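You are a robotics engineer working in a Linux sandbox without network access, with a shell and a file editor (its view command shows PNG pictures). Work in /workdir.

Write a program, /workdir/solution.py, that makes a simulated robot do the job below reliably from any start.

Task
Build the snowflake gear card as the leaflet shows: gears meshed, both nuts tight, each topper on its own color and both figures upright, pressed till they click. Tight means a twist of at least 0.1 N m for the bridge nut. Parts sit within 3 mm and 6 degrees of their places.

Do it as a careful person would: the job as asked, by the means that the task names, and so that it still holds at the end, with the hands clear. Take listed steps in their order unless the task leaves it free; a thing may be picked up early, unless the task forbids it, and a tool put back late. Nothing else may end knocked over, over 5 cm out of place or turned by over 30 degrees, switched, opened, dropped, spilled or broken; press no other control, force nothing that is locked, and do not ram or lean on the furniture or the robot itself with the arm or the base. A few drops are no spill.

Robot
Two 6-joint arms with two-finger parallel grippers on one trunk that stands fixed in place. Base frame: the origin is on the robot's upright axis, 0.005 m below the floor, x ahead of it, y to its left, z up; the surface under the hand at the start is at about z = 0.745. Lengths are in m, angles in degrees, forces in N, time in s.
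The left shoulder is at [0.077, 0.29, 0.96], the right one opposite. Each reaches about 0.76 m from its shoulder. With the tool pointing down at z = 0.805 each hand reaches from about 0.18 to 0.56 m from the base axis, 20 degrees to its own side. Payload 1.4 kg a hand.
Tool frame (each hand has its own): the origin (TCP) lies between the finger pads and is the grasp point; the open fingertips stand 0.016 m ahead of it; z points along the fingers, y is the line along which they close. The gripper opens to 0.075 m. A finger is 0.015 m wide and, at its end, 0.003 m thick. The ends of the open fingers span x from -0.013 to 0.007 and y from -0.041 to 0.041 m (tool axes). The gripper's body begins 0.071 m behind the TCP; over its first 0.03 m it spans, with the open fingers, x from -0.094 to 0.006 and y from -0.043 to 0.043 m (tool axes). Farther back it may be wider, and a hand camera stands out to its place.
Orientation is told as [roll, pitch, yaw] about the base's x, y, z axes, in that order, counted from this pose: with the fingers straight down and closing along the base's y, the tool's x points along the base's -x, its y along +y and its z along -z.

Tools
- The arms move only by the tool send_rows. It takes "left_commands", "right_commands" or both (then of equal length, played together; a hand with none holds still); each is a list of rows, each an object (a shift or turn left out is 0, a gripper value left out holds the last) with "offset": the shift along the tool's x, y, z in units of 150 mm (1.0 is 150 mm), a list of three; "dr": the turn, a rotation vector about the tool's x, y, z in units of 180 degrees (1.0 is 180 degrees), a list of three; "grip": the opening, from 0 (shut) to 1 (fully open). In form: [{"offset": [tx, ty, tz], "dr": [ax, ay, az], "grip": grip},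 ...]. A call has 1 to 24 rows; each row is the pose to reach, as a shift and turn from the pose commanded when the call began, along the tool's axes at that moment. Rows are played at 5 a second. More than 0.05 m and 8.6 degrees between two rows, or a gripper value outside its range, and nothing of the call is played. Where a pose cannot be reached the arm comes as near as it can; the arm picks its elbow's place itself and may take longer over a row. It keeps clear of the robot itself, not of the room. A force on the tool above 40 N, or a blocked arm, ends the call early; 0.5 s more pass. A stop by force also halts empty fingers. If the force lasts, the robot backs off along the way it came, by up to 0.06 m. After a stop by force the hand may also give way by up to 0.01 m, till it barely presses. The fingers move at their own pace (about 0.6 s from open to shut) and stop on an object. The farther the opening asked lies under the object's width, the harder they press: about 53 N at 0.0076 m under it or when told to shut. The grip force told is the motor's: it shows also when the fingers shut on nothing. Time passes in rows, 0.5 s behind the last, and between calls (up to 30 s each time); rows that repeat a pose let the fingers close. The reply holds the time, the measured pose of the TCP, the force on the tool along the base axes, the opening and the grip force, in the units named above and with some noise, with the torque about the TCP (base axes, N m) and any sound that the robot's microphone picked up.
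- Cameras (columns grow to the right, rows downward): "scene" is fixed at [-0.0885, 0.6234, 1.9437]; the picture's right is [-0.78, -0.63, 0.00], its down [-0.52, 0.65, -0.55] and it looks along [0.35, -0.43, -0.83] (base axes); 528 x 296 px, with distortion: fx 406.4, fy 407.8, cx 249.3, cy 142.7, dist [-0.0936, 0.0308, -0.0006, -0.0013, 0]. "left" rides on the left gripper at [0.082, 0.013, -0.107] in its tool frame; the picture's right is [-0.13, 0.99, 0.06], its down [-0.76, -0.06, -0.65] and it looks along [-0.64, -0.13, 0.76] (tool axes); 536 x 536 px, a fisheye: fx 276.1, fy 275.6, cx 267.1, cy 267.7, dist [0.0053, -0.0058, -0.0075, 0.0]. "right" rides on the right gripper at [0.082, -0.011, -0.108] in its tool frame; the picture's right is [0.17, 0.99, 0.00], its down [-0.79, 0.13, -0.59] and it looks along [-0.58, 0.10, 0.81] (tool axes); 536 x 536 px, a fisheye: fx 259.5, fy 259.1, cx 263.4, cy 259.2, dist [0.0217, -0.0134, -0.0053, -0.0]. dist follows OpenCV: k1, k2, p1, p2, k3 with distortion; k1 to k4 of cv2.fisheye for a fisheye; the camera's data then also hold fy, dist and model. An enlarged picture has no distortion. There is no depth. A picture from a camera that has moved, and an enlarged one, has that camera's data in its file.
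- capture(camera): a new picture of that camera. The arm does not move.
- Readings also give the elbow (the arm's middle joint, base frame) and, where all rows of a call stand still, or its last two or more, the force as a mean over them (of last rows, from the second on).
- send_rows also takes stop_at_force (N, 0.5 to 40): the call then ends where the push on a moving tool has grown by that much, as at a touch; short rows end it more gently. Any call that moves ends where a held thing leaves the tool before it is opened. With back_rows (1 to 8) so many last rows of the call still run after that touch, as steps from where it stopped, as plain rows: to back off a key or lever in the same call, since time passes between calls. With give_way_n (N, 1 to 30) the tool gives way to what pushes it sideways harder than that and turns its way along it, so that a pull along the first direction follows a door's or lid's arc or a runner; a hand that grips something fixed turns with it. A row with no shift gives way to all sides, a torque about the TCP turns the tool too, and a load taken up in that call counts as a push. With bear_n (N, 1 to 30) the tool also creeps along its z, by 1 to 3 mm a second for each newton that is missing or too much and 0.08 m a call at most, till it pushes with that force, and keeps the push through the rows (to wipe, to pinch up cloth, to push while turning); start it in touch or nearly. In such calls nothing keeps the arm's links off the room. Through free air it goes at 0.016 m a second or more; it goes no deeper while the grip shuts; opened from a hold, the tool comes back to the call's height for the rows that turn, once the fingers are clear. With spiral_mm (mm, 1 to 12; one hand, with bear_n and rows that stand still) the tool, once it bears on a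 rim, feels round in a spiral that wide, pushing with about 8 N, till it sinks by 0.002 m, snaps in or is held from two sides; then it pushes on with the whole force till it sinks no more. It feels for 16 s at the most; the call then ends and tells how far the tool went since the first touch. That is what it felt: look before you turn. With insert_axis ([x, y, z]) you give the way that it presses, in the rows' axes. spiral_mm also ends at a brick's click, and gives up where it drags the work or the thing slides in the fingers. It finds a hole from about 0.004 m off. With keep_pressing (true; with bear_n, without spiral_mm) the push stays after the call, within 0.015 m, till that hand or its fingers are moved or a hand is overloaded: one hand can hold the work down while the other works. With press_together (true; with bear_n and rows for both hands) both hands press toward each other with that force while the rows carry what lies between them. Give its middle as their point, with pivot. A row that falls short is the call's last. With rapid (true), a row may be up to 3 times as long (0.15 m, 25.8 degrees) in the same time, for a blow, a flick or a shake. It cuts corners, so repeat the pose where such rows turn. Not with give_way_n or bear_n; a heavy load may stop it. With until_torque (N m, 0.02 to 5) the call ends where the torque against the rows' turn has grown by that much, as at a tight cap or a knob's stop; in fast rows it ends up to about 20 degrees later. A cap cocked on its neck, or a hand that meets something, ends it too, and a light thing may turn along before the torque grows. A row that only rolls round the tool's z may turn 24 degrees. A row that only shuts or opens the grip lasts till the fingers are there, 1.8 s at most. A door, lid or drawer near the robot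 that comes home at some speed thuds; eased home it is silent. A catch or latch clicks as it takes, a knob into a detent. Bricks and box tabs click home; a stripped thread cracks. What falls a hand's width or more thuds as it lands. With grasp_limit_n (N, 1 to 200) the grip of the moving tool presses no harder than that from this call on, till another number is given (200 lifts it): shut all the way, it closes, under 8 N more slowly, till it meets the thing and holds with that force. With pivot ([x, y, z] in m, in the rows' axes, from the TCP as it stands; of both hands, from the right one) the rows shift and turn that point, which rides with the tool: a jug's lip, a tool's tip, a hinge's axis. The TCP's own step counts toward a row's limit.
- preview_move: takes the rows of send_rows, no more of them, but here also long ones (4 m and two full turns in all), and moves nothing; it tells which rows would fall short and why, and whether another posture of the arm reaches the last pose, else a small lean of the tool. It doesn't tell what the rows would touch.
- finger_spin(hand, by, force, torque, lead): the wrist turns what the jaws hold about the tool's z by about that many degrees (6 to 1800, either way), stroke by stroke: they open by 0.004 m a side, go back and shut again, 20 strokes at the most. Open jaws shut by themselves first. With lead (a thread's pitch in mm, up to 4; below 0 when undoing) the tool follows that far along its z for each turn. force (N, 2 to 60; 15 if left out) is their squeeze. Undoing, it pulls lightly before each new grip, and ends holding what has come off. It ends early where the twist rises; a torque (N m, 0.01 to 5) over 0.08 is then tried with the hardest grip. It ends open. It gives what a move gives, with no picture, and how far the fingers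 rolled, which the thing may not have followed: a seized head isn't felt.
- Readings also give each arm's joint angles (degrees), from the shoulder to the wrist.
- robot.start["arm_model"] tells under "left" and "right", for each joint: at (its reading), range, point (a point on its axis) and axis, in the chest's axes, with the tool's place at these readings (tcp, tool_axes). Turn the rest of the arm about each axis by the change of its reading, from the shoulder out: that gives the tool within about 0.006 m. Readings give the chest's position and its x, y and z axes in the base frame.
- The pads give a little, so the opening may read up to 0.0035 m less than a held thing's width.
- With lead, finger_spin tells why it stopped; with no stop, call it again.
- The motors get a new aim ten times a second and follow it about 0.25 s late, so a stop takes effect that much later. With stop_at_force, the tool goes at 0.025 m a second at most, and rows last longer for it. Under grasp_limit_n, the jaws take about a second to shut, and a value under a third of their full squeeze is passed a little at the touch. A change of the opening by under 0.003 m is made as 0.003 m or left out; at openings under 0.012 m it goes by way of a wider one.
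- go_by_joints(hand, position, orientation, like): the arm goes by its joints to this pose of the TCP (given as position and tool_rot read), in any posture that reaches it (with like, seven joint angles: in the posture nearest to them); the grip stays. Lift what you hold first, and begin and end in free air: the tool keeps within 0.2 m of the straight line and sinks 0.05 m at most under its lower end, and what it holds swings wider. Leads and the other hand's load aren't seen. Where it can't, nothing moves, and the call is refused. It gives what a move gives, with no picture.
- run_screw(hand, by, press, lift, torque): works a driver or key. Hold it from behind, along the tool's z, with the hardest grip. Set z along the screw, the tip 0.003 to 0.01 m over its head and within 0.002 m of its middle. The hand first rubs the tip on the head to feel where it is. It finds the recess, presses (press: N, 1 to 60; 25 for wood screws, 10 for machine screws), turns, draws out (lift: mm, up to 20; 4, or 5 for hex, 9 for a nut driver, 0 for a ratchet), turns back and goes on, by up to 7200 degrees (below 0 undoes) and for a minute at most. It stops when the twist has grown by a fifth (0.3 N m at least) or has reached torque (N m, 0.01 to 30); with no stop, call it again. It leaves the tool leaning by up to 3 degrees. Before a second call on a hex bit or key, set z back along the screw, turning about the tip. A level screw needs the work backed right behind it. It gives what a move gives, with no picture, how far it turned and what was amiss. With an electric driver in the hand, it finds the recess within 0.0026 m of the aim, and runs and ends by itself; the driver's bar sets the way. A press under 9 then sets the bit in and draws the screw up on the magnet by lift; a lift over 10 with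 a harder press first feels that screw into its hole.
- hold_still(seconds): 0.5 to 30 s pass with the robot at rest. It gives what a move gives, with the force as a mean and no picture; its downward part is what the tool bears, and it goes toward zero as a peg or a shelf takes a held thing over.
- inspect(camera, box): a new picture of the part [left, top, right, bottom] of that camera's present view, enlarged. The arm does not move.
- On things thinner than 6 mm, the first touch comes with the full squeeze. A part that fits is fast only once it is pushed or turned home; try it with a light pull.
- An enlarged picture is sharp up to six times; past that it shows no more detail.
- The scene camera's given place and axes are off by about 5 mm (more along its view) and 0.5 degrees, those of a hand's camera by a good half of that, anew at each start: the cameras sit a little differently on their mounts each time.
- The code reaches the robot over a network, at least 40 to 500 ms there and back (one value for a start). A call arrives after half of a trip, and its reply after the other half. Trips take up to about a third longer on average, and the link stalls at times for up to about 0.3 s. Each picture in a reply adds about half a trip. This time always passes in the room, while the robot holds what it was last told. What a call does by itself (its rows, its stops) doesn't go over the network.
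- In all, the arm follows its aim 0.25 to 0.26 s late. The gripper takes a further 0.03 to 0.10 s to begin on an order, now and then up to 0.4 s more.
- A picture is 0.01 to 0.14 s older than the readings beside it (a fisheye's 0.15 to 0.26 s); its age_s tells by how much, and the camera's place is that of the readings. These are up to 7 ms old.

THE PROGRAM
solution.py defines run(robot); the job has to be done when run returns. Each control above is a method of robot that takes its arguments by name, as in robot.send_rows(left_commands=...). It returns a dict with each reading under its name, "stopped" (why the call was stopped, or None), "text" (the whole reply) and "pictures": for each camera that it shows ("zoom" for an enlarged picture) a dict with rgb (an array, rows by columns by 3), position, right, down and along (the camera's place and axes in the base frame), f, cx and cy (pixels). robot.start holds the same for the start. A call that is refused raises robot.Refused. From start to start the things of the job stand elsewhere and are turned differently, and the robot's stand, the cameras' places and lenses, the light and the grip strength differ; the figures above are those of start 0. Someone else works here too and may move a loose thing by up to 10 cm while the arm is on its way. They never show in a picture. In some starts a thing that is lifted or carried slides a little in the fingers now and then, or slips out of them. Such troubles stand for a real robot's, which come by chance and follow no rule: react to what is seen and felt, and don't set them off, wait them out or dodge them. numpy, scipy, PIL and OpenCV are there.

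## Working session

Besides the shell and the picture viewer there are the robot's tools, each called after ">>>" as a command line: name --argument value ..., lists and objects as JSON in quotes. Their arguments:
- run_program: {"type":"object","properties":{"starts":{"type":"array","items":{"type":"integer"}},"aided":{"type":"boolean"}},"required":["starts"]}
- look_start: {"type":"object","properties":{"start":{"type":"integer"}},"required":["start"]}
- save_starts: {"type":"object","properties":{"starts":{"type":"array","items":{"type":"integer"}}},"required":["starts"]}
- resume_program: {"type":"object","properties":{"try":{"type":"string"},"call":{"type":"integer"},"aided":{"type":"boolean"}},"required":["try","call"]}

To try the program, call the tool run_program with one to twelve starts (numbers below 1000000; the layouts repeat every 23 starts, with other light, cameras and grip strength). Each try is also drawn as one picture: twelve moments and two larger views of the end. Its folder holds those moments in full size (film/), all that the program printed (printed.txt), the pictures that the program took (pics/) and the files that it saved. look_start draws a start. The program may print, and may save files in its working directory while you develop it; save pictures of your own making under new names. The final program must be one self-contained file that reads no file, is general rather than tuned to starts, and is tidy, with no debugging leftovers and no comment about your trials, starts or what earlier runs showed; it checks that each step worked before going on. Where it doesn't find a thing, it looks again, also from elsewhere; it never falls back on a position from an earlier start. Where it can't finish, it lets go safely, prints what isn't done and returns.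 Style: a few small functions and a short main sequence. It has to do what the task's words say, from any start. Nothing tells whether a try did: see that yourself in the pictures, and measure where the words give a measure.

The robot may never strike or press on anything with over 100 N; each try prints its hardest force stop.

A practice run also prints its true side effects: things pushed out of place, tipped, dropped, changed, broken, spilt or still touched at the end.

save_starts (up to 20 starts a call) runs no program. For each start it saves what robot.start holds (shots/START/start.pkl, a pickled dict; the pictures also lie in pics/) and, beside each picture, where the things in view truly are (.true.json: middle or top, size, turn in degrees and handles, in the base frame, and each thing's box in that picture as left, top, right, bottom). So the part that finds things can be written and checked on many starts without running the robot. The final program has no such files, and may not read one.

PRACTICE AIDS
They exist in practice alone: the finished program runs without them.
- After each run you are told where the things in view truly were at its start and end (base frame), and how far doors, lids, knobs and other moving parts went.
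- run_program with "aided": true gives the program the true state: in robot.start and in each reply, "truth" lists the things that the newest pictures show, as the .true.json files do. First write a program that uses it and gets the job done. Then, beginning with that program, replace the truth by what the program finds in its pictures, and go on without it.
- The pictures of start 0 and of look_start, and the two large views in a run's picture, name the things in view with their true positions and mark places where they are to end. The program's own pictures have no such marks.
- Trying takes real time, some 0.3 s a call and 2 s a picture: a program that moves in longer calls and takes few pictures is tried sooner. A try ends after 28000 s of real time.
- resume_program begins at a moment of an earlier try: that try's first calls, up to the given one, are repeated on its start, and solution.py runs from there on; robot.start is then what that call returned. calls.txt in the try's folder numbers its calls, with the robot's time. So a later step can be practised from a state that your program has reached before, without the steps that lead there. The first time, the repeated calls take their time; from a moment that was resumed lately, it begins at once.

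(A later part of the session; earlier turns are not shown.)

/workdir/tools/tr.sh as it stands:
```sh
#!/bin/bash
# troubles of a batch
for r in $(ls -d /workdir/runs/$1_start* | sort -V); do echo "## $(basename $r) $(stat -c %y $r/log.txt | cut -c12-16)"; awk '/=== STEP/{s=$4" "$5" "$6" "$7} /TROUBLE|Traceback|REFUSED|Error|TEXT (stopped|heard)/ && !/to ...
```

>>> run_program --starts '[116,117,118,119,120,121,122,123,124,125,126,127]'

```text
start 116: the program ran to its end; ended at 1500 s after 843 calls; force stops 0; side effects: none; picture: runs/041_start116/film.png
truly, at the start (base frame, m): red gear middle [0.262, 0.05, 0.755], turned 82.0 degrees; green gear middle [0.579, 0.308, 0.755], turned -68.0 degrees; yellow gear middle [0.309, 0.191, 0.755], turned 65.0 degrees; blue gear middle [0.514, 0.27, 0.755], turned 107.0 degrees; pink gear middle [0.58, 0.258, 0.755], turned -64.0 degrees; teal gear middle [0.434, 0.311, 0.755], turned 51.0 degrees; steel spacer middle [0.349, 0.264, 0.749], turned -113.0 degrees; steel spacer middle [0.351, -0.206, 0.749], turned -90.0 degrees; white bridge strip middle [0.259, -0.193, 0.745], turned 92.0 degrees; red snowflake topper middle [0.486, -0.2, 0.754], turned 57.0 degrees; green snowflake topper middle [0.57, -0.128, 0.748], turned -74.0 degrees; yellow snowflake topper middle [0.572, -0.28, 0.748], turned -95.0 degrees; blue snowflake topper middle [0.524, -0.281, 0.748], turned 17.0 degrees; pink snowflake topper middle [0.463, -0.308, 0.748], turned -158.0 degrees; bridge nut middle [0.323, 0.023, 0.749], turned 77.0 degrees; bridge nut middle [0.375, -0.337, 0.749], turned -177.0 degrees
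truly, at the end (base frame, m): green gear middle [0.483, 0.037, 0.76], turned -134.0 degrees; yellow gear middle [0.497, 0.003, 0.76], turned 73.0 degrees; blue gear middle [0.481, -0.031, 0.76], turned 68.0 degrees; pink gear middle [0.495, -0.066, 0.76], turned -91.0 degrees; teal gear middle [0.479, -0.098, 0.76], turned -20.0 degrees; white bridge strip middle [0.489, -0.016, 0.762], turned -92.0 degrees; red snowflake topper middle [0.499, 0.067, 0.778], turned 83.0 degrees; green snowflake topper middle [0.483, 0.037, 0.773], turned -17.0 degrees; yellow snowflake topper middle [0.497, 0.003, 0.773], turned -57.0 degrees; blue snowflake topper middle [0.481, -0.031, 0.773], turned 78.0 degrees; pink snowflake topper middle [0.495, -0.066, 0.773], turned -127.0 degrees; teal snowflake topper middle [0.479, -0.097, 0.773], turned 53.0 degrees; bridge nut middle [0.492, 0.105, 0.77], turned -6.0 degrees; bridge nut middle [0.485, -0.137, 0.77], turned 105.0 degrees; gingerbread figure middle [0.428, 0.067, 0.754], turned -91.0 degrees; cocoa mug figure middle [0.424, -0.095, 0.754], turned -92.0 degrees
The card is built.

start 117: the program ran to its end; ended at 1447 s after 888 calls; force stops 0; side effects: none; picture: runs/041_start117/film.png
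truly, at the start (base frame, m): red gear middle [0.451, 0.15, 0.765], turned 33.0 degrees; green gear middle [0.508, 0.347, 0.763], turned -106.0 degrees; yellow gear middle [0.417, 0.29, 0.765], turned 10.0 degrees; blue gear middle [0.516, 0.213, 0.765], turned 125.0 degrees; pink gear middle [0.601, 0.3, 0.765], turned 154.0 degrees; teal gear middle [0.315, 0.268, 0.765], turned -15.0 degrees; steel spacer middle [0.367, 0.053, 0.759], turned -89.0 degrees; steel spacer middle [0.534, -0.296, 0.759], turned -133.0 degrees; white bridge strip middle [0.4, -0.203, 0.762], turned -89.0 degrees; red snowflake topper middle [0.556, -0.185, 0.764], turned 156.0 degrees; green snowflake topper middle [0.635, 0.021, 0.759], turned -118.0 degrees; yellow snowflake topper middle [0.647, -0.249, 0.759], turned -79.0 degrees; blue snowflake topper middle [0.699, -0.308, 0.753], turned 167.0 degrees; pink snowflake topper middle [0.371, -0.366, 0.759], turned 170.0 degrees; teal snowflake topper middle [0.637, -0.297, 0.759], turned -137.0 degrees; bridge nut middle [0.561, -0.336, 0.759], turned -58.0 degrees
truly, at the end (base frame, m): red gear middle [0.568, 0.053, 0.77], turned 45.0 degrees; green gear middle [0.555, 0.022, 0.77], turned 148.0 degrees; yellow gear middle [0.572, -0.009, 0.77], turned -15.0 degrees; blue gear middle [0.56, -0.043, 0.77], turned 97.0 degrees; pink gear middle [0.577, -0.077, 0.77], turned 106.0 degrees; teal gear middle [0.564, -0.108, 0.77], turned -62.0 degrees; steel spacer middle [0.558, 0.089, 0.765], turned -44.0 degrees; white bridge strip middle [0.566, -0.028, 0.772], turned -86.0 degrees; red snowflake topper middle [0.568, 0.053, 0.788], turned -176.0 degrees; green snowflake topper middle [0.555, 0.022, 0.783], turned -136.0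 degrees; yellow snowflake topper middle [0.572, -0.009, 0.783], turned -61.0 degrees; blue snowflake topper middle [0.56, -0.043, 0.783], turned -176.0 degrees; pink snowflake topper middle [0.577, -0.077, 0.783], turned -106.0 degrees; teal snowflake topper middle [0.564, -0.108, 0.783], turned -121.0 degrees; bridge nut middle [0.558, 0.089, 0.779], turned 72.0 degrees; bridge nut middle [0.574, -0.145, 0.779], turned 79.0 degrees
The card is built.

start 118: the program ran to its end; ended at 2161 s after 1093 calls; force stops 0; side effects: none; picture: runs/041_start118/film.png
truly, at the start (base frame, m): red gear middle [0.441, 0.217, 0.759], turned 9.0 degrees; green gear middle [0.496, 0.302, 0.759], turned -83.0 degrees; yellow gear middle [0.324, 0.017, 0.757], turned -87.0 degrees; blue gear middle [0.591, 0.303, 0.759], turned 26.0 degrees; pink gear middle [0.624, 0.189, 0.759], turned -70.0 degrees; teal gear middle [0.406, 0.319, 0.759], turned -58.0 degrees; steel spacer middle [0.337, 0.309, 0.752], turned -34.0 degrees; steel spacer middle [0.428, -0.272, 0.752], turned -27.0 degrees; white bridge strip middle [0.389, -0.011, 0.757], turned 98.0 degrees; red snowflake topper middle [0.451, -0.039, 0.758], turned -167.0 degrees; green snowflake topper middle [0.681, -0.095, 0.752], turned -160.0 degrees; yellow snowflake topper middle [0.579, -0.218, 0.752], turned 108.0 degrees; blue snowflake topper middle [0.368, -0.246, 0.752], turned -149.0 degrees; pink snowflake topper middle [0.607, -0.297, 0.752], turned 57.0 degrees; teal snowflake topper middle [0.724, -0.289, 0.746], turned -173.0 degrees; bridge nut middle [0.473, -0.319, 0.752], turned -171.0 degrees
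truly, at the end (base frame, m): red gear middle [0.576, 0.098, 0.765], turned 9.0 degrees; green gear middle [0.563, 0.061, 0.765], turned -102.0 degrees; blue gear middle [0.572, -0.012, 0.765], turned -3.0 degrees; pink gear middle [0.593, -0.049, 0.765], turned -82.0 degrees; teal gear middle [0.581, -0.086, 0.765], turned -108.0 degrees; steel spacer middle [0.595, -0.127, 0.758], turned -8.0 degrees; white bridge strip middle [0.579, 0.006, 0.767], turned -83.0 degrees; red snowflake topper middle [0.576, 0.098, 0.784], turned -178.0 degrees; green snowflake topper middle [0.563, 0.061, 0.779], turned -153.0 degrees; yellow snowflake topper middle [0.585, 0.027, 0.779], turned 137.0 degrees; blue snowflake topper middle [0.572, -0.012, 0.779], turned -153.0 degrees; pink snowflake topper middle [0.593, -0.049, 0.779], turned 92.0 degrees; teal snowflake topper middle [0.581, -0.085, 0.779], turned -143.0 degrees; bridge nut middle [0.563, 0.137, 0.775], turned 80.0 degrees; bridge nut middle [0.595, -0.127, 0.775], turned 65.0 degrees; gingerbread figure middle [0.499, 0.085, 0.758], turned -83.0 degrees
The card is built.

start 119: the program ran to its end; ended at 671 s after 333 calls; force stops 0; side effects: none; picture: runs/041_start119/film.png
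truly, at the start (base frame, m): red gear middle [0.311, 0.322, 0.759], turned 178.0 degrees; green gear middle [0.368, 0.354, 0.757], turned -163.0 degrees; yellow gear middle [0.486, 0.318, 0.759], turned 68.0 degrees; blue gear middle [0.566, 0.219, 0.759], turned 60.0 degrees; pink gear middle [0.724, 0.319, 0.753], turned 169.0 degrees; teal gear middle [0.438, 0.342, 0.758], turned 175.0 degrees; steel spacer middle [0.446, 0.247, 0.753], turned -89.0 degrees; steel spacer middle [0.371, -0.367, 0.747], turned -122.0 degrees; white bridge strip middle [0.343, -0.003, 0.759], turned 71.0 degrees; red snowflake topper middle [0.451, -0.274, 0.758], turned 42.0 degrees; green snowflake topper middle [0.378, -0.28, 0.753], turned 11.0 degrees; yellow snowflake topper middle [0.684, -0.226, 0.747], turned 178.0 degrees; blue snowflake topper middle [0.587, -0.304, 0.753], turned -74.0 degrees; pink snowflake topper middle [0.595, -0.222, 0.753], turned 89.0 degrees; teal snowflake topper middle [0.536, -0.314, 0.753], turned -139.0 degrees; bridge nut middle [0.471, -0.186, 0.753], turned -29.0 degrees
truly, at the end (base frame, m): red gear middle [0.54, 0.087, 0.765], turned -124.0 degrees; green gear middle [0.523, 0.054, 0.765], turned 99.0 degrees; yellow gear middle [0.538, 0.018, 0.765], turned 14.0 degrees; blue gear middle [0.521, -0.019, 0.765], turned 28.0 degrees; pink gear middle [0.724, 0.319, 0.753], turned 169.0 degrees; teal gear middle [0.438, 0.342, 0.758], turned 175.0 degrees; steel spacer middle [0.446, 0.247, 0.753], turned -89.0 degrees; steel spacer middle [0.371, -0.367, 0.747], turned -122.0 degrees; white bridge strip middle [0.343, -0.003, 0.759], turned 71.0 degrees; red snowflake topper middle [0.451, -0.274, 0.758], turned 42.0 degrees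; green snowflake topper middle [0.378, -0.28, 0.753], turned 11.0 degrees; yellow snowflake topper middle [0.684, -0.226, 0.747], turned 178.0 degrees; blue snowflake topper middle [0.587, -0.304, 0.753], turned -74.0 degrees; pink snowflake topper middle [0.595, -0.222, 0.753], turned 89.0 degrees; teal snowflake topper middle [0.536, -0.314, 0.753], turned -139.0 degrees; bridge nut middle [0.471, -0.186, 0.753], turned -29.0 degrees
Stopped: the part cannot be taken. Not done: pink gear, teal gear, left spacer, right spacer, bridge strip, left nut, tightening the left nut, right nut, tightening the right nut, teal topper, pink topper, blue topper, yellow topper, green topper, red topper, gingerbread man, mug.

start 120: the program ran to its end; ended at 1660 s after 893 calls; force stops 0; side effects: none; picture: runs/041_start120/film.png
truly, at the start (base frame, m): red gear middle [0.467, 0.252, 0.752], turned 40.0 degrees; green gear middle [0.332, 0.338, 0.752], turned 102.0 degrees; yellow gear middle [0.57, 0.355, 0.75], turned 130.0 degrees; blue gear middle [0.531, 0.197, 0.752], turned -82.0 degrees; pink gear middle [0.596, 0.04, 0.752], turned 80.0 degrees; teal gear middle [0.333, 0.215, 0.752], turned -17.0 degrees; steel spacer middle [0.383, 0.049, 0.745], turned 95.0 degrees; steel spacer middle [0.303, -0.137, 0.745], turned 153.0 degrees; white bridge strip middle [0.334, -0.109, 0.75], turned -88.0 degrees; red snowflake topper middle [0.35, -0.327, 0.751], turned -7.0 degrees; green snowflake topper middle [0.544, -0.187, 0.745], turned 69.0 degrees; yellow snowflake topper middle [0.641, -0.349, 0.74], turned -139.0 degrees; blue snowflake topper middle [0.548, -0.228, 0.745], turned 36.0 degrees; pink snowflake topper middle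 [0.406, -0.357, 0.745], turned -100.0 degrees; teal snowflake topper middle [0.711, -0.287, 0.74], turned 146.0 degrees; bridge nut middle [0.293, -0.202, 0.745], turned 67.0 degrees
truly, at the end (base frame, m): red gear middle [0.517, 0.075, 0.757], turned 39.0 degrees; green gear middle [0.502, 0.043, 0.757], turned -5.0 degrees; yellow gear middle [0.518, 0.01, 0.757], turned 18.0 degrees; blue gear middle [0.503, -0.026, 0.757], turned -110.0 degrees; pink gear middle [0.519, -0.061, 0.757], turned 50.0 degrees; teal gear middle [0.504, -0.094, 0.757], turned -41.0 degrees; steel spacer middle [0.509, 0.114, 0.751], turned 59.0 degrees; white bridge strip middle [0.51, -0.01, 0.759], turned -89.0 degrees; red snowflake topper middle [0.517, 0.075, 0.775], turned 85.0 degrees; green snowflake topper middle [0.502, 0.043, 0.77], turned 125.0 degrees; yellow snowflake topper middle [0.518, 0.01, 0.77], turned -99.0 degrees; blue snowflake topper middle [0.503, -0.026, 0.77], turned 56.0 degrees; pink snowflake topper middle [0.519, -0.061, 0.77], turned -49.0 degrees; teal snowflake topper middle [0.504, -0.094, 0.77], turned 176.0 degrees; bridge nut middle [0.512, -0.134, 0.767], turned -90.0 degrees; bridge nut middle [0.509, 0.114, 0.767], turned -55.0 degrees
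The card is built.

start 121: the program ran to its end; ended at 1810 s after 1062 calls; force stops 0; side effects: none; picture: runs/041_start121/film.png
truly, at the start (base frame, m): red gear middle [0.349, -0.061, 0.764], turned 148.0 degrees; green gear middle [0.325, 0.248, 0.764], turned -174.0 degrees; yellow gear middle [0.394, 0.265, 0.764], turned 58.0 degrees; blue gear middle [0.587, 0.323, 0.764], turned -179.0 degrees; pink gear middle [0.629, 0.209, 0.764], turned 42.0 degrees; teal gear middle [0.495, 0.336, 0.764], turned 149.0 degrees; steel spacer middle [0.332, 0.316, 0.757], turned -89.0 degrees; steel spacer middle [0.54, -0.342, 0.755], turned 99.0 degrees; white bridge strip middle [0.398, 0.009, 0.763], turned -79.0 degrees; red snowflake topper middle [0.338, -0.119, 0.757], turned 25.0 degrees; green snowflake topper middle [0.635, 0.109, 0.757], turned 144.0 degrees; yellow snowflake topper middle [0.61, -0.192, 0.757], turned 81.0 degrees; blue snowflake topper middle [0.369, -0.269, 0.757], turned 155.0 degrees; pink snowflake topper middle [0.641, -0.228, 0.757], turned -150.0 degrees; teal snowflake topper middle [0.65, -0.128, 0.757], turned -160.0 degrees; bridge nut middle [0.344, -0.197, 0.753], turned -166.0 degrees
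truly, at the end (base frame, m): red gear middle [0.579, 0.108, 0.77], turned 175.0 degrees; green gear middle [0.564, 0.071, 0.77], turned -151.0 degrees; blue gear middle [0.567, -0.004, 0.77], turned 153.0 degrees; pink gear middle [0.587, -0.044, 0.77], turned 26.0 degrees; teal gear middle [0.571, -0.08, 0.77], turned 104.0 degrees; steel spacer middle [0.582, -0.124, 0.764], turned -167.0 degrees; white bridge strip middle [0.575, 0.013, 0.772], turned -87.0 degrees; red snowflake topper middle [0.579, 0.108, 0.79], turned 143.0 degrees; green snowflake topper middle [0.564, 0.071, 0.785], turned 123.0 degrees; yellow snowflake topper middle [0.583, 0.035, 0.785], turned 108.0 degrees; blue snowflake topper middle [0.567, -0.004, 0.785], turned 148.0 degrees; pink snowflake topper middle [0.586, -0.044, 0.785], turned -122.0 degrees; teal snowflake topper middle [0.571, -0.08, 0.785], turned -157.0 degrees; bridge nut middle [0.569, 0.15, 0.781], turned -36.0 degrees; bridge nut middle [0.582, -0.124, 0.781], turned -139.0 degrees; gingerbread figure middle [0.5, 0.101, 0.763], turned -87.0 degrees
The card is built.

start 122: the program ran to its end; ended at 1642 s after 984 calls; force stops 0; side effects: none; picture: runs/041_start122/film.png
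truly, at the start (base frame, m): red gear middle [0.616, 0.434, 0.761], turned 149.0 degrees; green gear middle [0.436, 0.25, 0.763], turned 4.0 degrees; yellow gear middle [0.311, 0.091, 0.763], turned -174.0 degrees; blue gear middle [0.703, 0.369, 0.758], turned 138.0 degrees; pink gear middle [0.514, 0.278, 0.763], turned -72.0 degrees; teal gear middle [0.484, 0.383, 0.763], turned 116.0 degrees; steel spacer middle [0.287, 0.417, 0.751], turned -123.0 degrees; steel spacer middle [0.302, -0.166, 0.757], turned -147.0 degrees; white bridge strip middle [0.402, -0.228, 0.761], turned -3.0 degrees; red snowflake topper middle [0.384, 0.047, 0.762], turned -33.0 degrees; green snowflake topper middle [0.592, -0.085, 0.757], turned 31.0 degrees; yellow snowflake topper middle [0.343, -0.114, 0.757], turned 76.0 degrees; blue snowflake topper middle [0.528, -0.276, 0.757], turned 141.0 degrees; pink snowflake topper middle [0.58, -0.173, 0.757], turned 62.0 degrees; teal snowflake topper middle [0.605, 0.033, 0.757], turned 137.0 degrees; bridge nut middle [0.396, 0.097, 0.757], turned 139.0 degrees
truly, at the end (base frame, m): green gear middle [0.515, 0.119, 0.769], turned -7.0 degrees; blue gear middle [0.512, 0.048, 0.769], turned 86.0 degrees; pink gear middle [0.527, 0.01, 0.769], turned -89.0 degrees; teal gear middle [0.51, -0.024, 0.769], turned 75.0 degrees; steel spacer middle [0.517, -0.066, 0.763], turned 166.0 degrees; white bridge strip middle [0.521, 0.064, 0.771], turned -92.0 degrees; red snowflake topper middle [0.532, 0.152, 0.788], turned 38.0 degrees; green snowflake topper middle [0.514, 0.119, 0.783], turned 68.0 degrees; yellow snowflake topper middle [0.529, 0.084, 0.783], turned 128.0 degrees; blue snowflake topper middle [0.512, 0.048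, 0.783], turned 173.0 degrees; pink snowflake topper middle [0.527, 0.01, 0.783], turned 78.0 degrees; teal snowflake topper middle [0.51, -0.024, 0.783], turned 128.0 degrees; bridge nut middle [0.525, 0.192, 0.779], turned 81.0 degrees; bridge nut middle [0.517, -0.065, 0.779], turned -30.0 degrees; gingerbread figure middle [0.456, 0.152, 0.762], turned -91.0 degrees; cocoa mug figure middle [0.451, -0.021, 0.762], turned -92.0 degrees
The card is built.

start 123: the program ran to its end; ended at 1593 s after 914 calls; force stops 0; side effects: none; picture: runs/041_start123/film.png
truly, at the start (base frame, m): red gear middle [0.226, 0.255, 0.752], turned -58.0 degrees; green gear middle [0.353, 0.274, 0.752], turned 83.0 degrees; yellow gear middle [0.455, 0.394, 0.752], turned -125.0 degrees; blue gear middle [0.507, 0.325, 0.752], turned -72.0 degrees; pink gear middle [0.484, 0.25, 0.752], turned 30.0 degrees; teal gear middle [0.214, 0.142, 0.752], turned -83.0 degrees; steel spacer middle [0.41, 0.331, 0.746], turned 52.0 degrees; steel spacer middle [0.309, -0.014, 0.746], turned -92.0 degrees; white bridge strip middle [0.268, 0.063, 0.752], turned 89.0 degrees; red snowflake topper middle [0.317, 0.054, 0.751], turned 26.0 degrees; green snowflake topper middle [0.584, -0.211, 0.74], turned -121.0 degrees; yellow snowflake topper middle [0.512, -0.156, 0.746], turned -113.0 degrees; blue snowflake topper middle [0.504, -0.198, 0.746], turned 78.0 degrees; pink snowflake topper middle [0.332, -0.231, 0.746], turned -159.0 degrees; teal snowflake topper middle [0.491, -0.265, 0.746], turned -65.0 degrees; bridge nut middle [0.337, -0.175, 0.746], turned -126.0 degrees
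truly, at the end (base frame, m): red gear middle [0.447, 0.148, 0.759], turned -91.0 degrees; green gear middle [0.43, 0.115, 0.759], turned 123.0 degrees; yellow gear middle [0.447, 0.078, 0.759], turned -166.0 degrees; blue gear middle [0.43, 0.042, 0.759], turned -90.0 degrees; pink gear middle [0.446, 0.002, 0.759], turned -8.0 degrees; teal gear middle [0.429, -0.031, 0.759], turned 78.0 degrees; steel spacer middle [0.439, 0.19, 0.752], turned 41.0 degrees; steel spacer middle [0.437, -0.074, 0.752], turned -87.0 degrees; white bridge strip middle [0.438, 0.058, 0.76], turned -91.0 degrees; red snowflake topper middle [0.447, 0.149, 0.778], turned 79.0 degrees; green snowflake topper middle [0.43, 0.115, 0.772], turned -61.0 degrees; yellow snowflake topper middle [0.447, 0.078, 0.772], turned -146.0 degrees; blue snowflake topper middle [0.43, 0.042, 0.772], turned 159.0 degrees; pink snowflake topper middle [0.446, 0.003, 0.772], turned -151.0 degrees; teal snowflake topper middle [0.429, -0.032, 0.772], turned -6.0 degrees; bridge nut middle [0.439, 0.19, 0.769], turned 55.0 degrees
The card is built.

start 124: the program ran to its end; ended at 1755 s after 907 calls; force stops 0; side effects: none; picture: runs/041_start124/film.png
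truly, at the start (base frame, m): red gear middle [0.423, 0.323, 0.754], turned -112.0 degrees; green gear middle [0.483, 0.257, 0.754], turned 46.0 degrees; yellow gear middle [0.484, 0.187, 0.754], turned -104.0 degrees; blue gear middle [0.6, 0.323, 0.754], turned 82.0 degrees; pink gear middle [0.566, 0.181, 0.754], turned -104.0 degrees; teal gear middle [0.471, 0.36, 0.754], turned 4.0 degrees; steel spacer middle [0.39, 0.099, 0.748], turned -83.0 degrees; steel spacer middle [0.445, -0.214, 0.748], turned 114.0 degrees; white bridge strip middle [0.318, 0.179, 0.751], turned 98.0 degrees; red snowflake topper middle [0.348, -0.299, 0.753], turned -12.0 degrees; green snowflake topper middle [0.566, -0.187, 0.748], turned -72.0 degrees; yellow snowflake topper middle [0.492, -0.28, 0.748], turned 157.0 degrees; blue snowflake topper middle [0.578, -0.133, 0.748], turned 167.0 degrees; pink snowflake topper middle [0.434, -0.314, 0.748], turned -142.0 degrees; teal snowflake topper middle [0.572, -0.288, 0.748], turned 56.0 degrees; bridge nut middle [0.349, -0.109, 0.748], turned 83.0 degrees
truly, at the end (base frame, m): red gear middle [0.523, 0.081, 0.759], turned -128.0 degrees; green gear middle [0.505, 0.052, 0.759], turned 32.0 degrees; yellow gear middle [0.517, 0.019, 0.759], turned -143.0 degrees; blue gear middle [0.499, -0.013, 0.759], turned 44.0 degrees; pink gear middle [0.51, -0.049, 0.759], turned -148.0 degrees; teal gear middle [0.493, -0.078, 0.759], turned -49.0 degrees; steel spacer middle [0.519, 0.118, 0.753], turned -52.0 degrees; white bridge strip middle [0.507, 0.001, 0.761], turned -96.0 degrees; red snowflake topper middle [0.523, 0.081, 0.777], turned -21.0 degrees; green snowflake topper middle [0.505, 0.052, 0.771], turned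 -11.0 degrees; yellow snowflake topper middle [0.517, 0.019, 0.771], turned -175.0 degrees; blue snowflake topper middle [0.499, -0.013, 0.771], turned -135.0 degrees; pink snowflake topper middle [0.51, -0.049, 0.771], turned -106.0 degrees; teal snowflake topper middle [0.493, -0.078, 0.771], turned 90.0 degrees; bridge nut middle [0.519, 0.118, 0.768], turned 97.0 degrees; bridge nut middle [0.496, -0.117, 0.768], turned -41.0 degrees
The card is built.

start 125: the program ran to its end; ended at 1944 s after 1069 calls; force stops 0; side effects: none; picture: runs/041_start125/film.png
truly, at the start (base frame, m): red gear middle [0.477, 0.322, 0.756], turned -9.0 degrees; green gear middle [0.595, 0.276, 0.756], turned 168.0 degrees; yellow gear middle [0.37, 0.044, 0.756], turned -7.0 degrees; blue gear middle [0.459, 0.165, 0.756], turned 69.0 degrees; pink gear middle [0.732, 0.261, 0.751], turned 18.0 degrees; teal gear middle [0.555, 0.165, 0.756], turned 22.0 degrees; steel spacer middle [0.467, 0.228, 0.75], turned 88.0 degrees; steel spacer middle [0.478, -0.219, 0.75], turned -168.0 degrees; white bridge strip middle [0.32, -0.055, 0.748], turned 88.0 degrees; red snowflake topper middle [0.426, -0.37, 0.755], turned -171.0 degrees; green snowflake topper middle [0.641, -0.151, 0.75], turned -8.0 degrees; yellow snowflake topper middle [0.656, 0.063, 0.75], turned 131.0 degrees; blue snowflake topper middle [0.59, -0.34, 0.75], turned 1.0 degrees; pink snowflake topper middle [0.34, -0.147, 0.748], turned 34.0 degrees; teal snowflake topper middle [0.635, -0.228, 0.75], turned -114.0 degrees; bridge nut middle [0.406, -0.162, 0.75], turned 46.0 degrees
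truly, at the end (base frame, m): red gear middle [0.568, 0.059, 0.762], turned -23.0 degrees; green gear middle [0.551, 0.027, 0.762], turned 139.0 degrees; blue gear middle [0.549, -0.041, 0.762], turned 47.0 degrees; pink gear middle [0.564, -0.078, 0.762], turned -8.0 degrees; teal gear middle [0.548, -0.11, 0.762], turned 5.0 degrees; steel spacer middle [0.555, -0.15, 0.756], turned -173.0 degrees; white bridge strip middle [0.557, -0.026, 0.764], turned -91.0 degrees; red snowflake topper middle [0.567, 0.059, 0.78], turned -111.0 degrees; green snowflake topper middle [0.551, 0.027, 0.775], turned 44.0 degrees; yellow snowflake topper middle [0.566, -0.007, 0.775], turned 119.0 degrees; blue snowflake topper middle [0.549, -0.041, 0.775], turned 23.0 degrees; pink snowflake topper middle [0.564, -0.078, 0.775], turned -91.0 degrees; teal snowflake topper middle [0.548, -0.11, 0.775], turned -96.0 degrees; bridge nut middle [0.555, -0.15, 0.772], turned 92.0 degrees; bridge nut middle [0.56, 0.097, 0.772], turned 122.0 degrees; gingerbread figure middle [0.495, 0.058, 0.756], turned -91.0 degrees
The card is built.

start 126: the program ran to its end; ended at 2059 s after 970 calls; force stops 0; side effects: none; picture: runs/041_start126/film.png
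truly, at the start (base frame, m): red gear middle [0.444, 0.279, 0.767], turned -111.0 degrees; green gear middle [0.581, 0.319, 0.767], turned 105.0 degrees; yellow gear middle [0.321, 0.36, 0.767], turned 142.0 degrees; blue gear middle [0.452, 0.342, 0.767], turned 165.0 degrees; pink gear middle [0.519, 0.219, 0.767], turned 37.0 degrees; teal gear middle [0.364, 0.26, 0.767], turned -111.0 degrees; steel spacer middle [0.23, 0.223, 0.761], turned -177.0 degrees; steel spacer middle [0.185, -0.221, 0.761], turned -146.0 degrees; white bridge strip middle [0.219, -0.039, 0.767], turned 81.0 degrees; red snowflake topper middle [0.315, -0.03, 0.766], turned -19.0 degrees; green snowflake topper middle [0.348, -0.221, 0.761], turned -4.0 degrees; yellow snowflake topper middle [0.507, -0.201, 0.761], turned 120.0 degrees; blue snowflake topper middle [0.506, -0.248, 0.761], turned 56.0 degrees; pink snowflake topper middle [0.441, -0.275, 0.761], turned 16.0 degrees; teal snowflake topper middle [0.503, -0.082, 0.761], turned -19.0 degrees; bridge nut middle [0.457, -0.332, 0.755], turned 37.0 degrees
truly, at the end (base frame, m): green gear middle [0.435, 0.095, 0.773], turned 71.0 degrees; blue gear middle [0.426, 0.028, 0.773], turned 123.0 degrees; pink gear middle [0.437, -0.009, 0.773], turned -14.0 degrees; teal gear middle [0.417, -0.039, 0.773], turned -146.0 degrees; steel spacer middle [0.42, -0.079, 0.767], turned -141.0 degrees; white bridge strip middle [0.435, 0.042, 0.774], turned -98.0 degrees; red snowflake topper middle [0.454, 0.124, 0.791], turned 22.0 degrees; green snowflake topper middle [0.435, 0.095, 0.785], turned 2.0 degrees; yellow snowflake topper middle [0.446, 0.06, 0.785], turned 93.0 degrees; blue snowflake topper middle [0.426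, 0.028, 0.785], turned 152.0 degrees; pink snowflake topper middle [0.437, -0.009, 0.785], turned 62.0 degrees; teal snowflake topper middle [0.417, -0.039, 0.785], turned -48.0 degrees; bridge nut middle [0.42, -0.079, 0.782], turned -128.0 degrees; bridge nut middle [0.451, 0.163, 0.782], turned -175.0 degrees; gingerbread figure middle [0.383, 0.131, 0.766], turned -97.0 degrees; cocoa mug figure middle [0.362, -0.031, 0.766], turned -98.0 degrees
The card is built.

start 127: the program ran to its end; ended at 1704 s after 965 calls; force stops 0; side effects: none; picture: runs/041_start127/film.png
truly, at the start (base frame, m): red gear middle [0.304, 0.059, 0.765], turned -157.0 degrees; green gear middle [0.326, 0.273, 0.764], turned -24.0 degrees; yellow gear middle [0.236, 0.202, 0.763], turned -141.0 degrees; blue gear middle [0.534, 0.209, 0.765], turned 113.0 degrees; pink gear middle [0.509, 0.147, 0.765], turned -130.0 degrees; teal gear middle [0.356, 0.194, 0.765], turned -130.0 degrees; steel spacer middle [0.399, 0.247, 0.759], turned 81.0 degrees; steel spacer middle [0.325, -0.073, 0.759], turned 178.0 degrees; white bridge strip middle [0.258, -0.144, 0.763], turned -90.0 degrees; red snowflake topper middle [0.327, -0.252, 0.764], turned -32.0 degrees; green snowflake topper middle [0.532, -0.262, 0.759], turned 132.0 degrees; yellow snowflake topper middle [0.522, -0.317, 0.759], turned -114.0 degrees; blue snowflake topper middle [0.525, -0.057, 0.759], turned -155.0 degrees; pink snowflake topper middle [0.198, -0.363, 0.753], turned -104.0 degrees; teal snowflake topper middle [0.544, -0.098, 0.759], turned -72.0 degrees; bridge nut middle [0.272, -0.389, 0.759], turned 85.0 degrees
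truly, at the end (base frame, m): green gear middle [0.436, -0.05, 0.771], turned -127.0 degrees; blue gear middle [0.439, -0.12, 0.771], turned 78.0 degrees; teal gear middle [0.441, -0.189, 0.771], turned -180.0 degrees; white bridge strip middle [0.446, -0.104, 0.773], turned -88.0 degrees; red snowflake topper middle [0.451, -0.017, 0.789], turned -38.0 degrees; green snowflake topper middle [0.436, -0.05, 0.784], turned 112.0 degrees; yellow snowflake topper middle [0.453, -0.084, 0.784], turned 2.0 degrees; blue snowflake topper middle [0.439, -0.12, 0.784], turned 162.0 degrees; pink snowflake topper middle [0.456, -0.156, 0.784], turned -13.0 degrees; teal snowflake topper middle [0.441, -0.189, 0.784], turned -133.0 degrees; bridge nut middle [0.441, 0.022, 0.781], turned -136.0 degrees; bridge nut middle [0.451, -0.229, 0.781], turned 70.0 degrees; gingerbread figure middle [0.377, -0.023, 0.764], turned -87.0 degrees; cocoa mug figure middle [0.384, -0.191, 0.764], turned -88.0 degrees; snowy back panel middle [0.42, -0.105, 0.77], turned -88.0 degrees; brown project board middle [0.391, -0.089, 0.755], turned -94.0 degrees
The card is built.
```

```bash
cd /workdir && cp -r src /tmp/src_bak9 && ls runs | tail -20 && wc -l src/* && tools/tr.sh 041 | cut -c1-220 | head -80; df -h /workdir | tail -1
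```

```text
040_start108
040_start109
040_start110
040_start111
040_start112
040_start113
040_start114
040_start115
041_start116
041_start117
041_start118
041_start119
041_start120
041_start121
041_start122
041_start123
041_start124
041_start125
041_start126
041_start127
  310 src/a_core.py
  207 src/b_vision.py
  302 src/c_kit.py
   52 src/d_calib.py
  247 src/e_bench.py
  160 src/f_plan.py
  414 src/g_handle.py
   96 src/h_main.py
 1788 total
## 041_start116 12:22
## 041_start117 12:18
[8 bridge strip] 312|569 TROUBLE 0 fit_part the part does not sit right
## 041_start118 12:35
[13 teal topper] 765|1485 TROUBLE 0 play < follow < glide < lift < lift < fetch < fit_part out of reach
[13 teal topper] 779|1518 TROUBLE 1 examine < clear_the_way < fit_part the part is not where it was
[13 teal topper] 792|1548 TROUBLE 2 examine < clear_the_way < fit_part the part is not where it was
[13 teal topper] 817|1600 TROUBLE 3 play < follow < glide < lift < lift < fetch < fit_part out of reach
## 041_start119 11:21
[4 pink gear] 218|429 TROUBLE 0 take < fetch < fit_part < fit_gear the part cannot be taken
[4 pink gear] 227|447 TROUBLE 1 take < fetch < fit_part < fit_gear the part cannot be taken
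[4 pink gear] 236|466 TROUBLE 2 take < fetch < fit_part < fit_gear the part cannot be taken
[4 pink gear] 245|485 TROUBLE 3 take < fetch < fit_part < fit_gear the part cannot be taken
[4 pink gear] 254|504 TROUBLE 4 take < fetch < fit_part < fit_gear the part cannot be taken
[4 pink gear] 263|523 TROUBLE 5 take < fetch < fit_part < fit_gear the part cannot be taken
## 041_start120 12:23
[6 left spacer] 262|514 TROUBLE 0 straddle < take < fetch < fit_part the part is not where it was
[6 left spacer] 280|555 TROUBLE 1 examine < clear_the_way < fit_part the part is not where it was
## 041_start121 12:31
[8 bridge strip] 333|629 TROUBLE 0 fit_part the part does not sit right
## 041_start122 12:23
## 041_start123 12:25
## 041_start124 12:26
[11 right nut] 491|959 TROUBLE 0 straddle < take < fetch < fit_part the part is not where it was
[11 right nut] 509|1006 TROUBLE 1 examine < clear_the_way < fit_part the part is not where it was
## 041_start125 12:37
[8 bridge strip] 323|622 TROUBLE 0 carry < fetch < fit_part the part's place is out of reach
## 041_start126 12:27
[7 right spacer] 286|579 TROUBLE 0 straddle < take < fetch < fit_part the part is not where it was
[7 right spacer] 303|615 TROUBLE 1 examine < clear_the_way < fit_part the part is not where it was
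[8 bridge strip] 345|730 TROUBLE 0 play < follow < glide < straddle < take < relay < clear_the_way < fit_part out of reach
## 041_start127 12:24
[11 right nut] 533|951 TROUBLE 0 straddle < take < relay < clear_the_way < fit_part the part has moved
/dev/vda        252G   20G   62G  24% /
```

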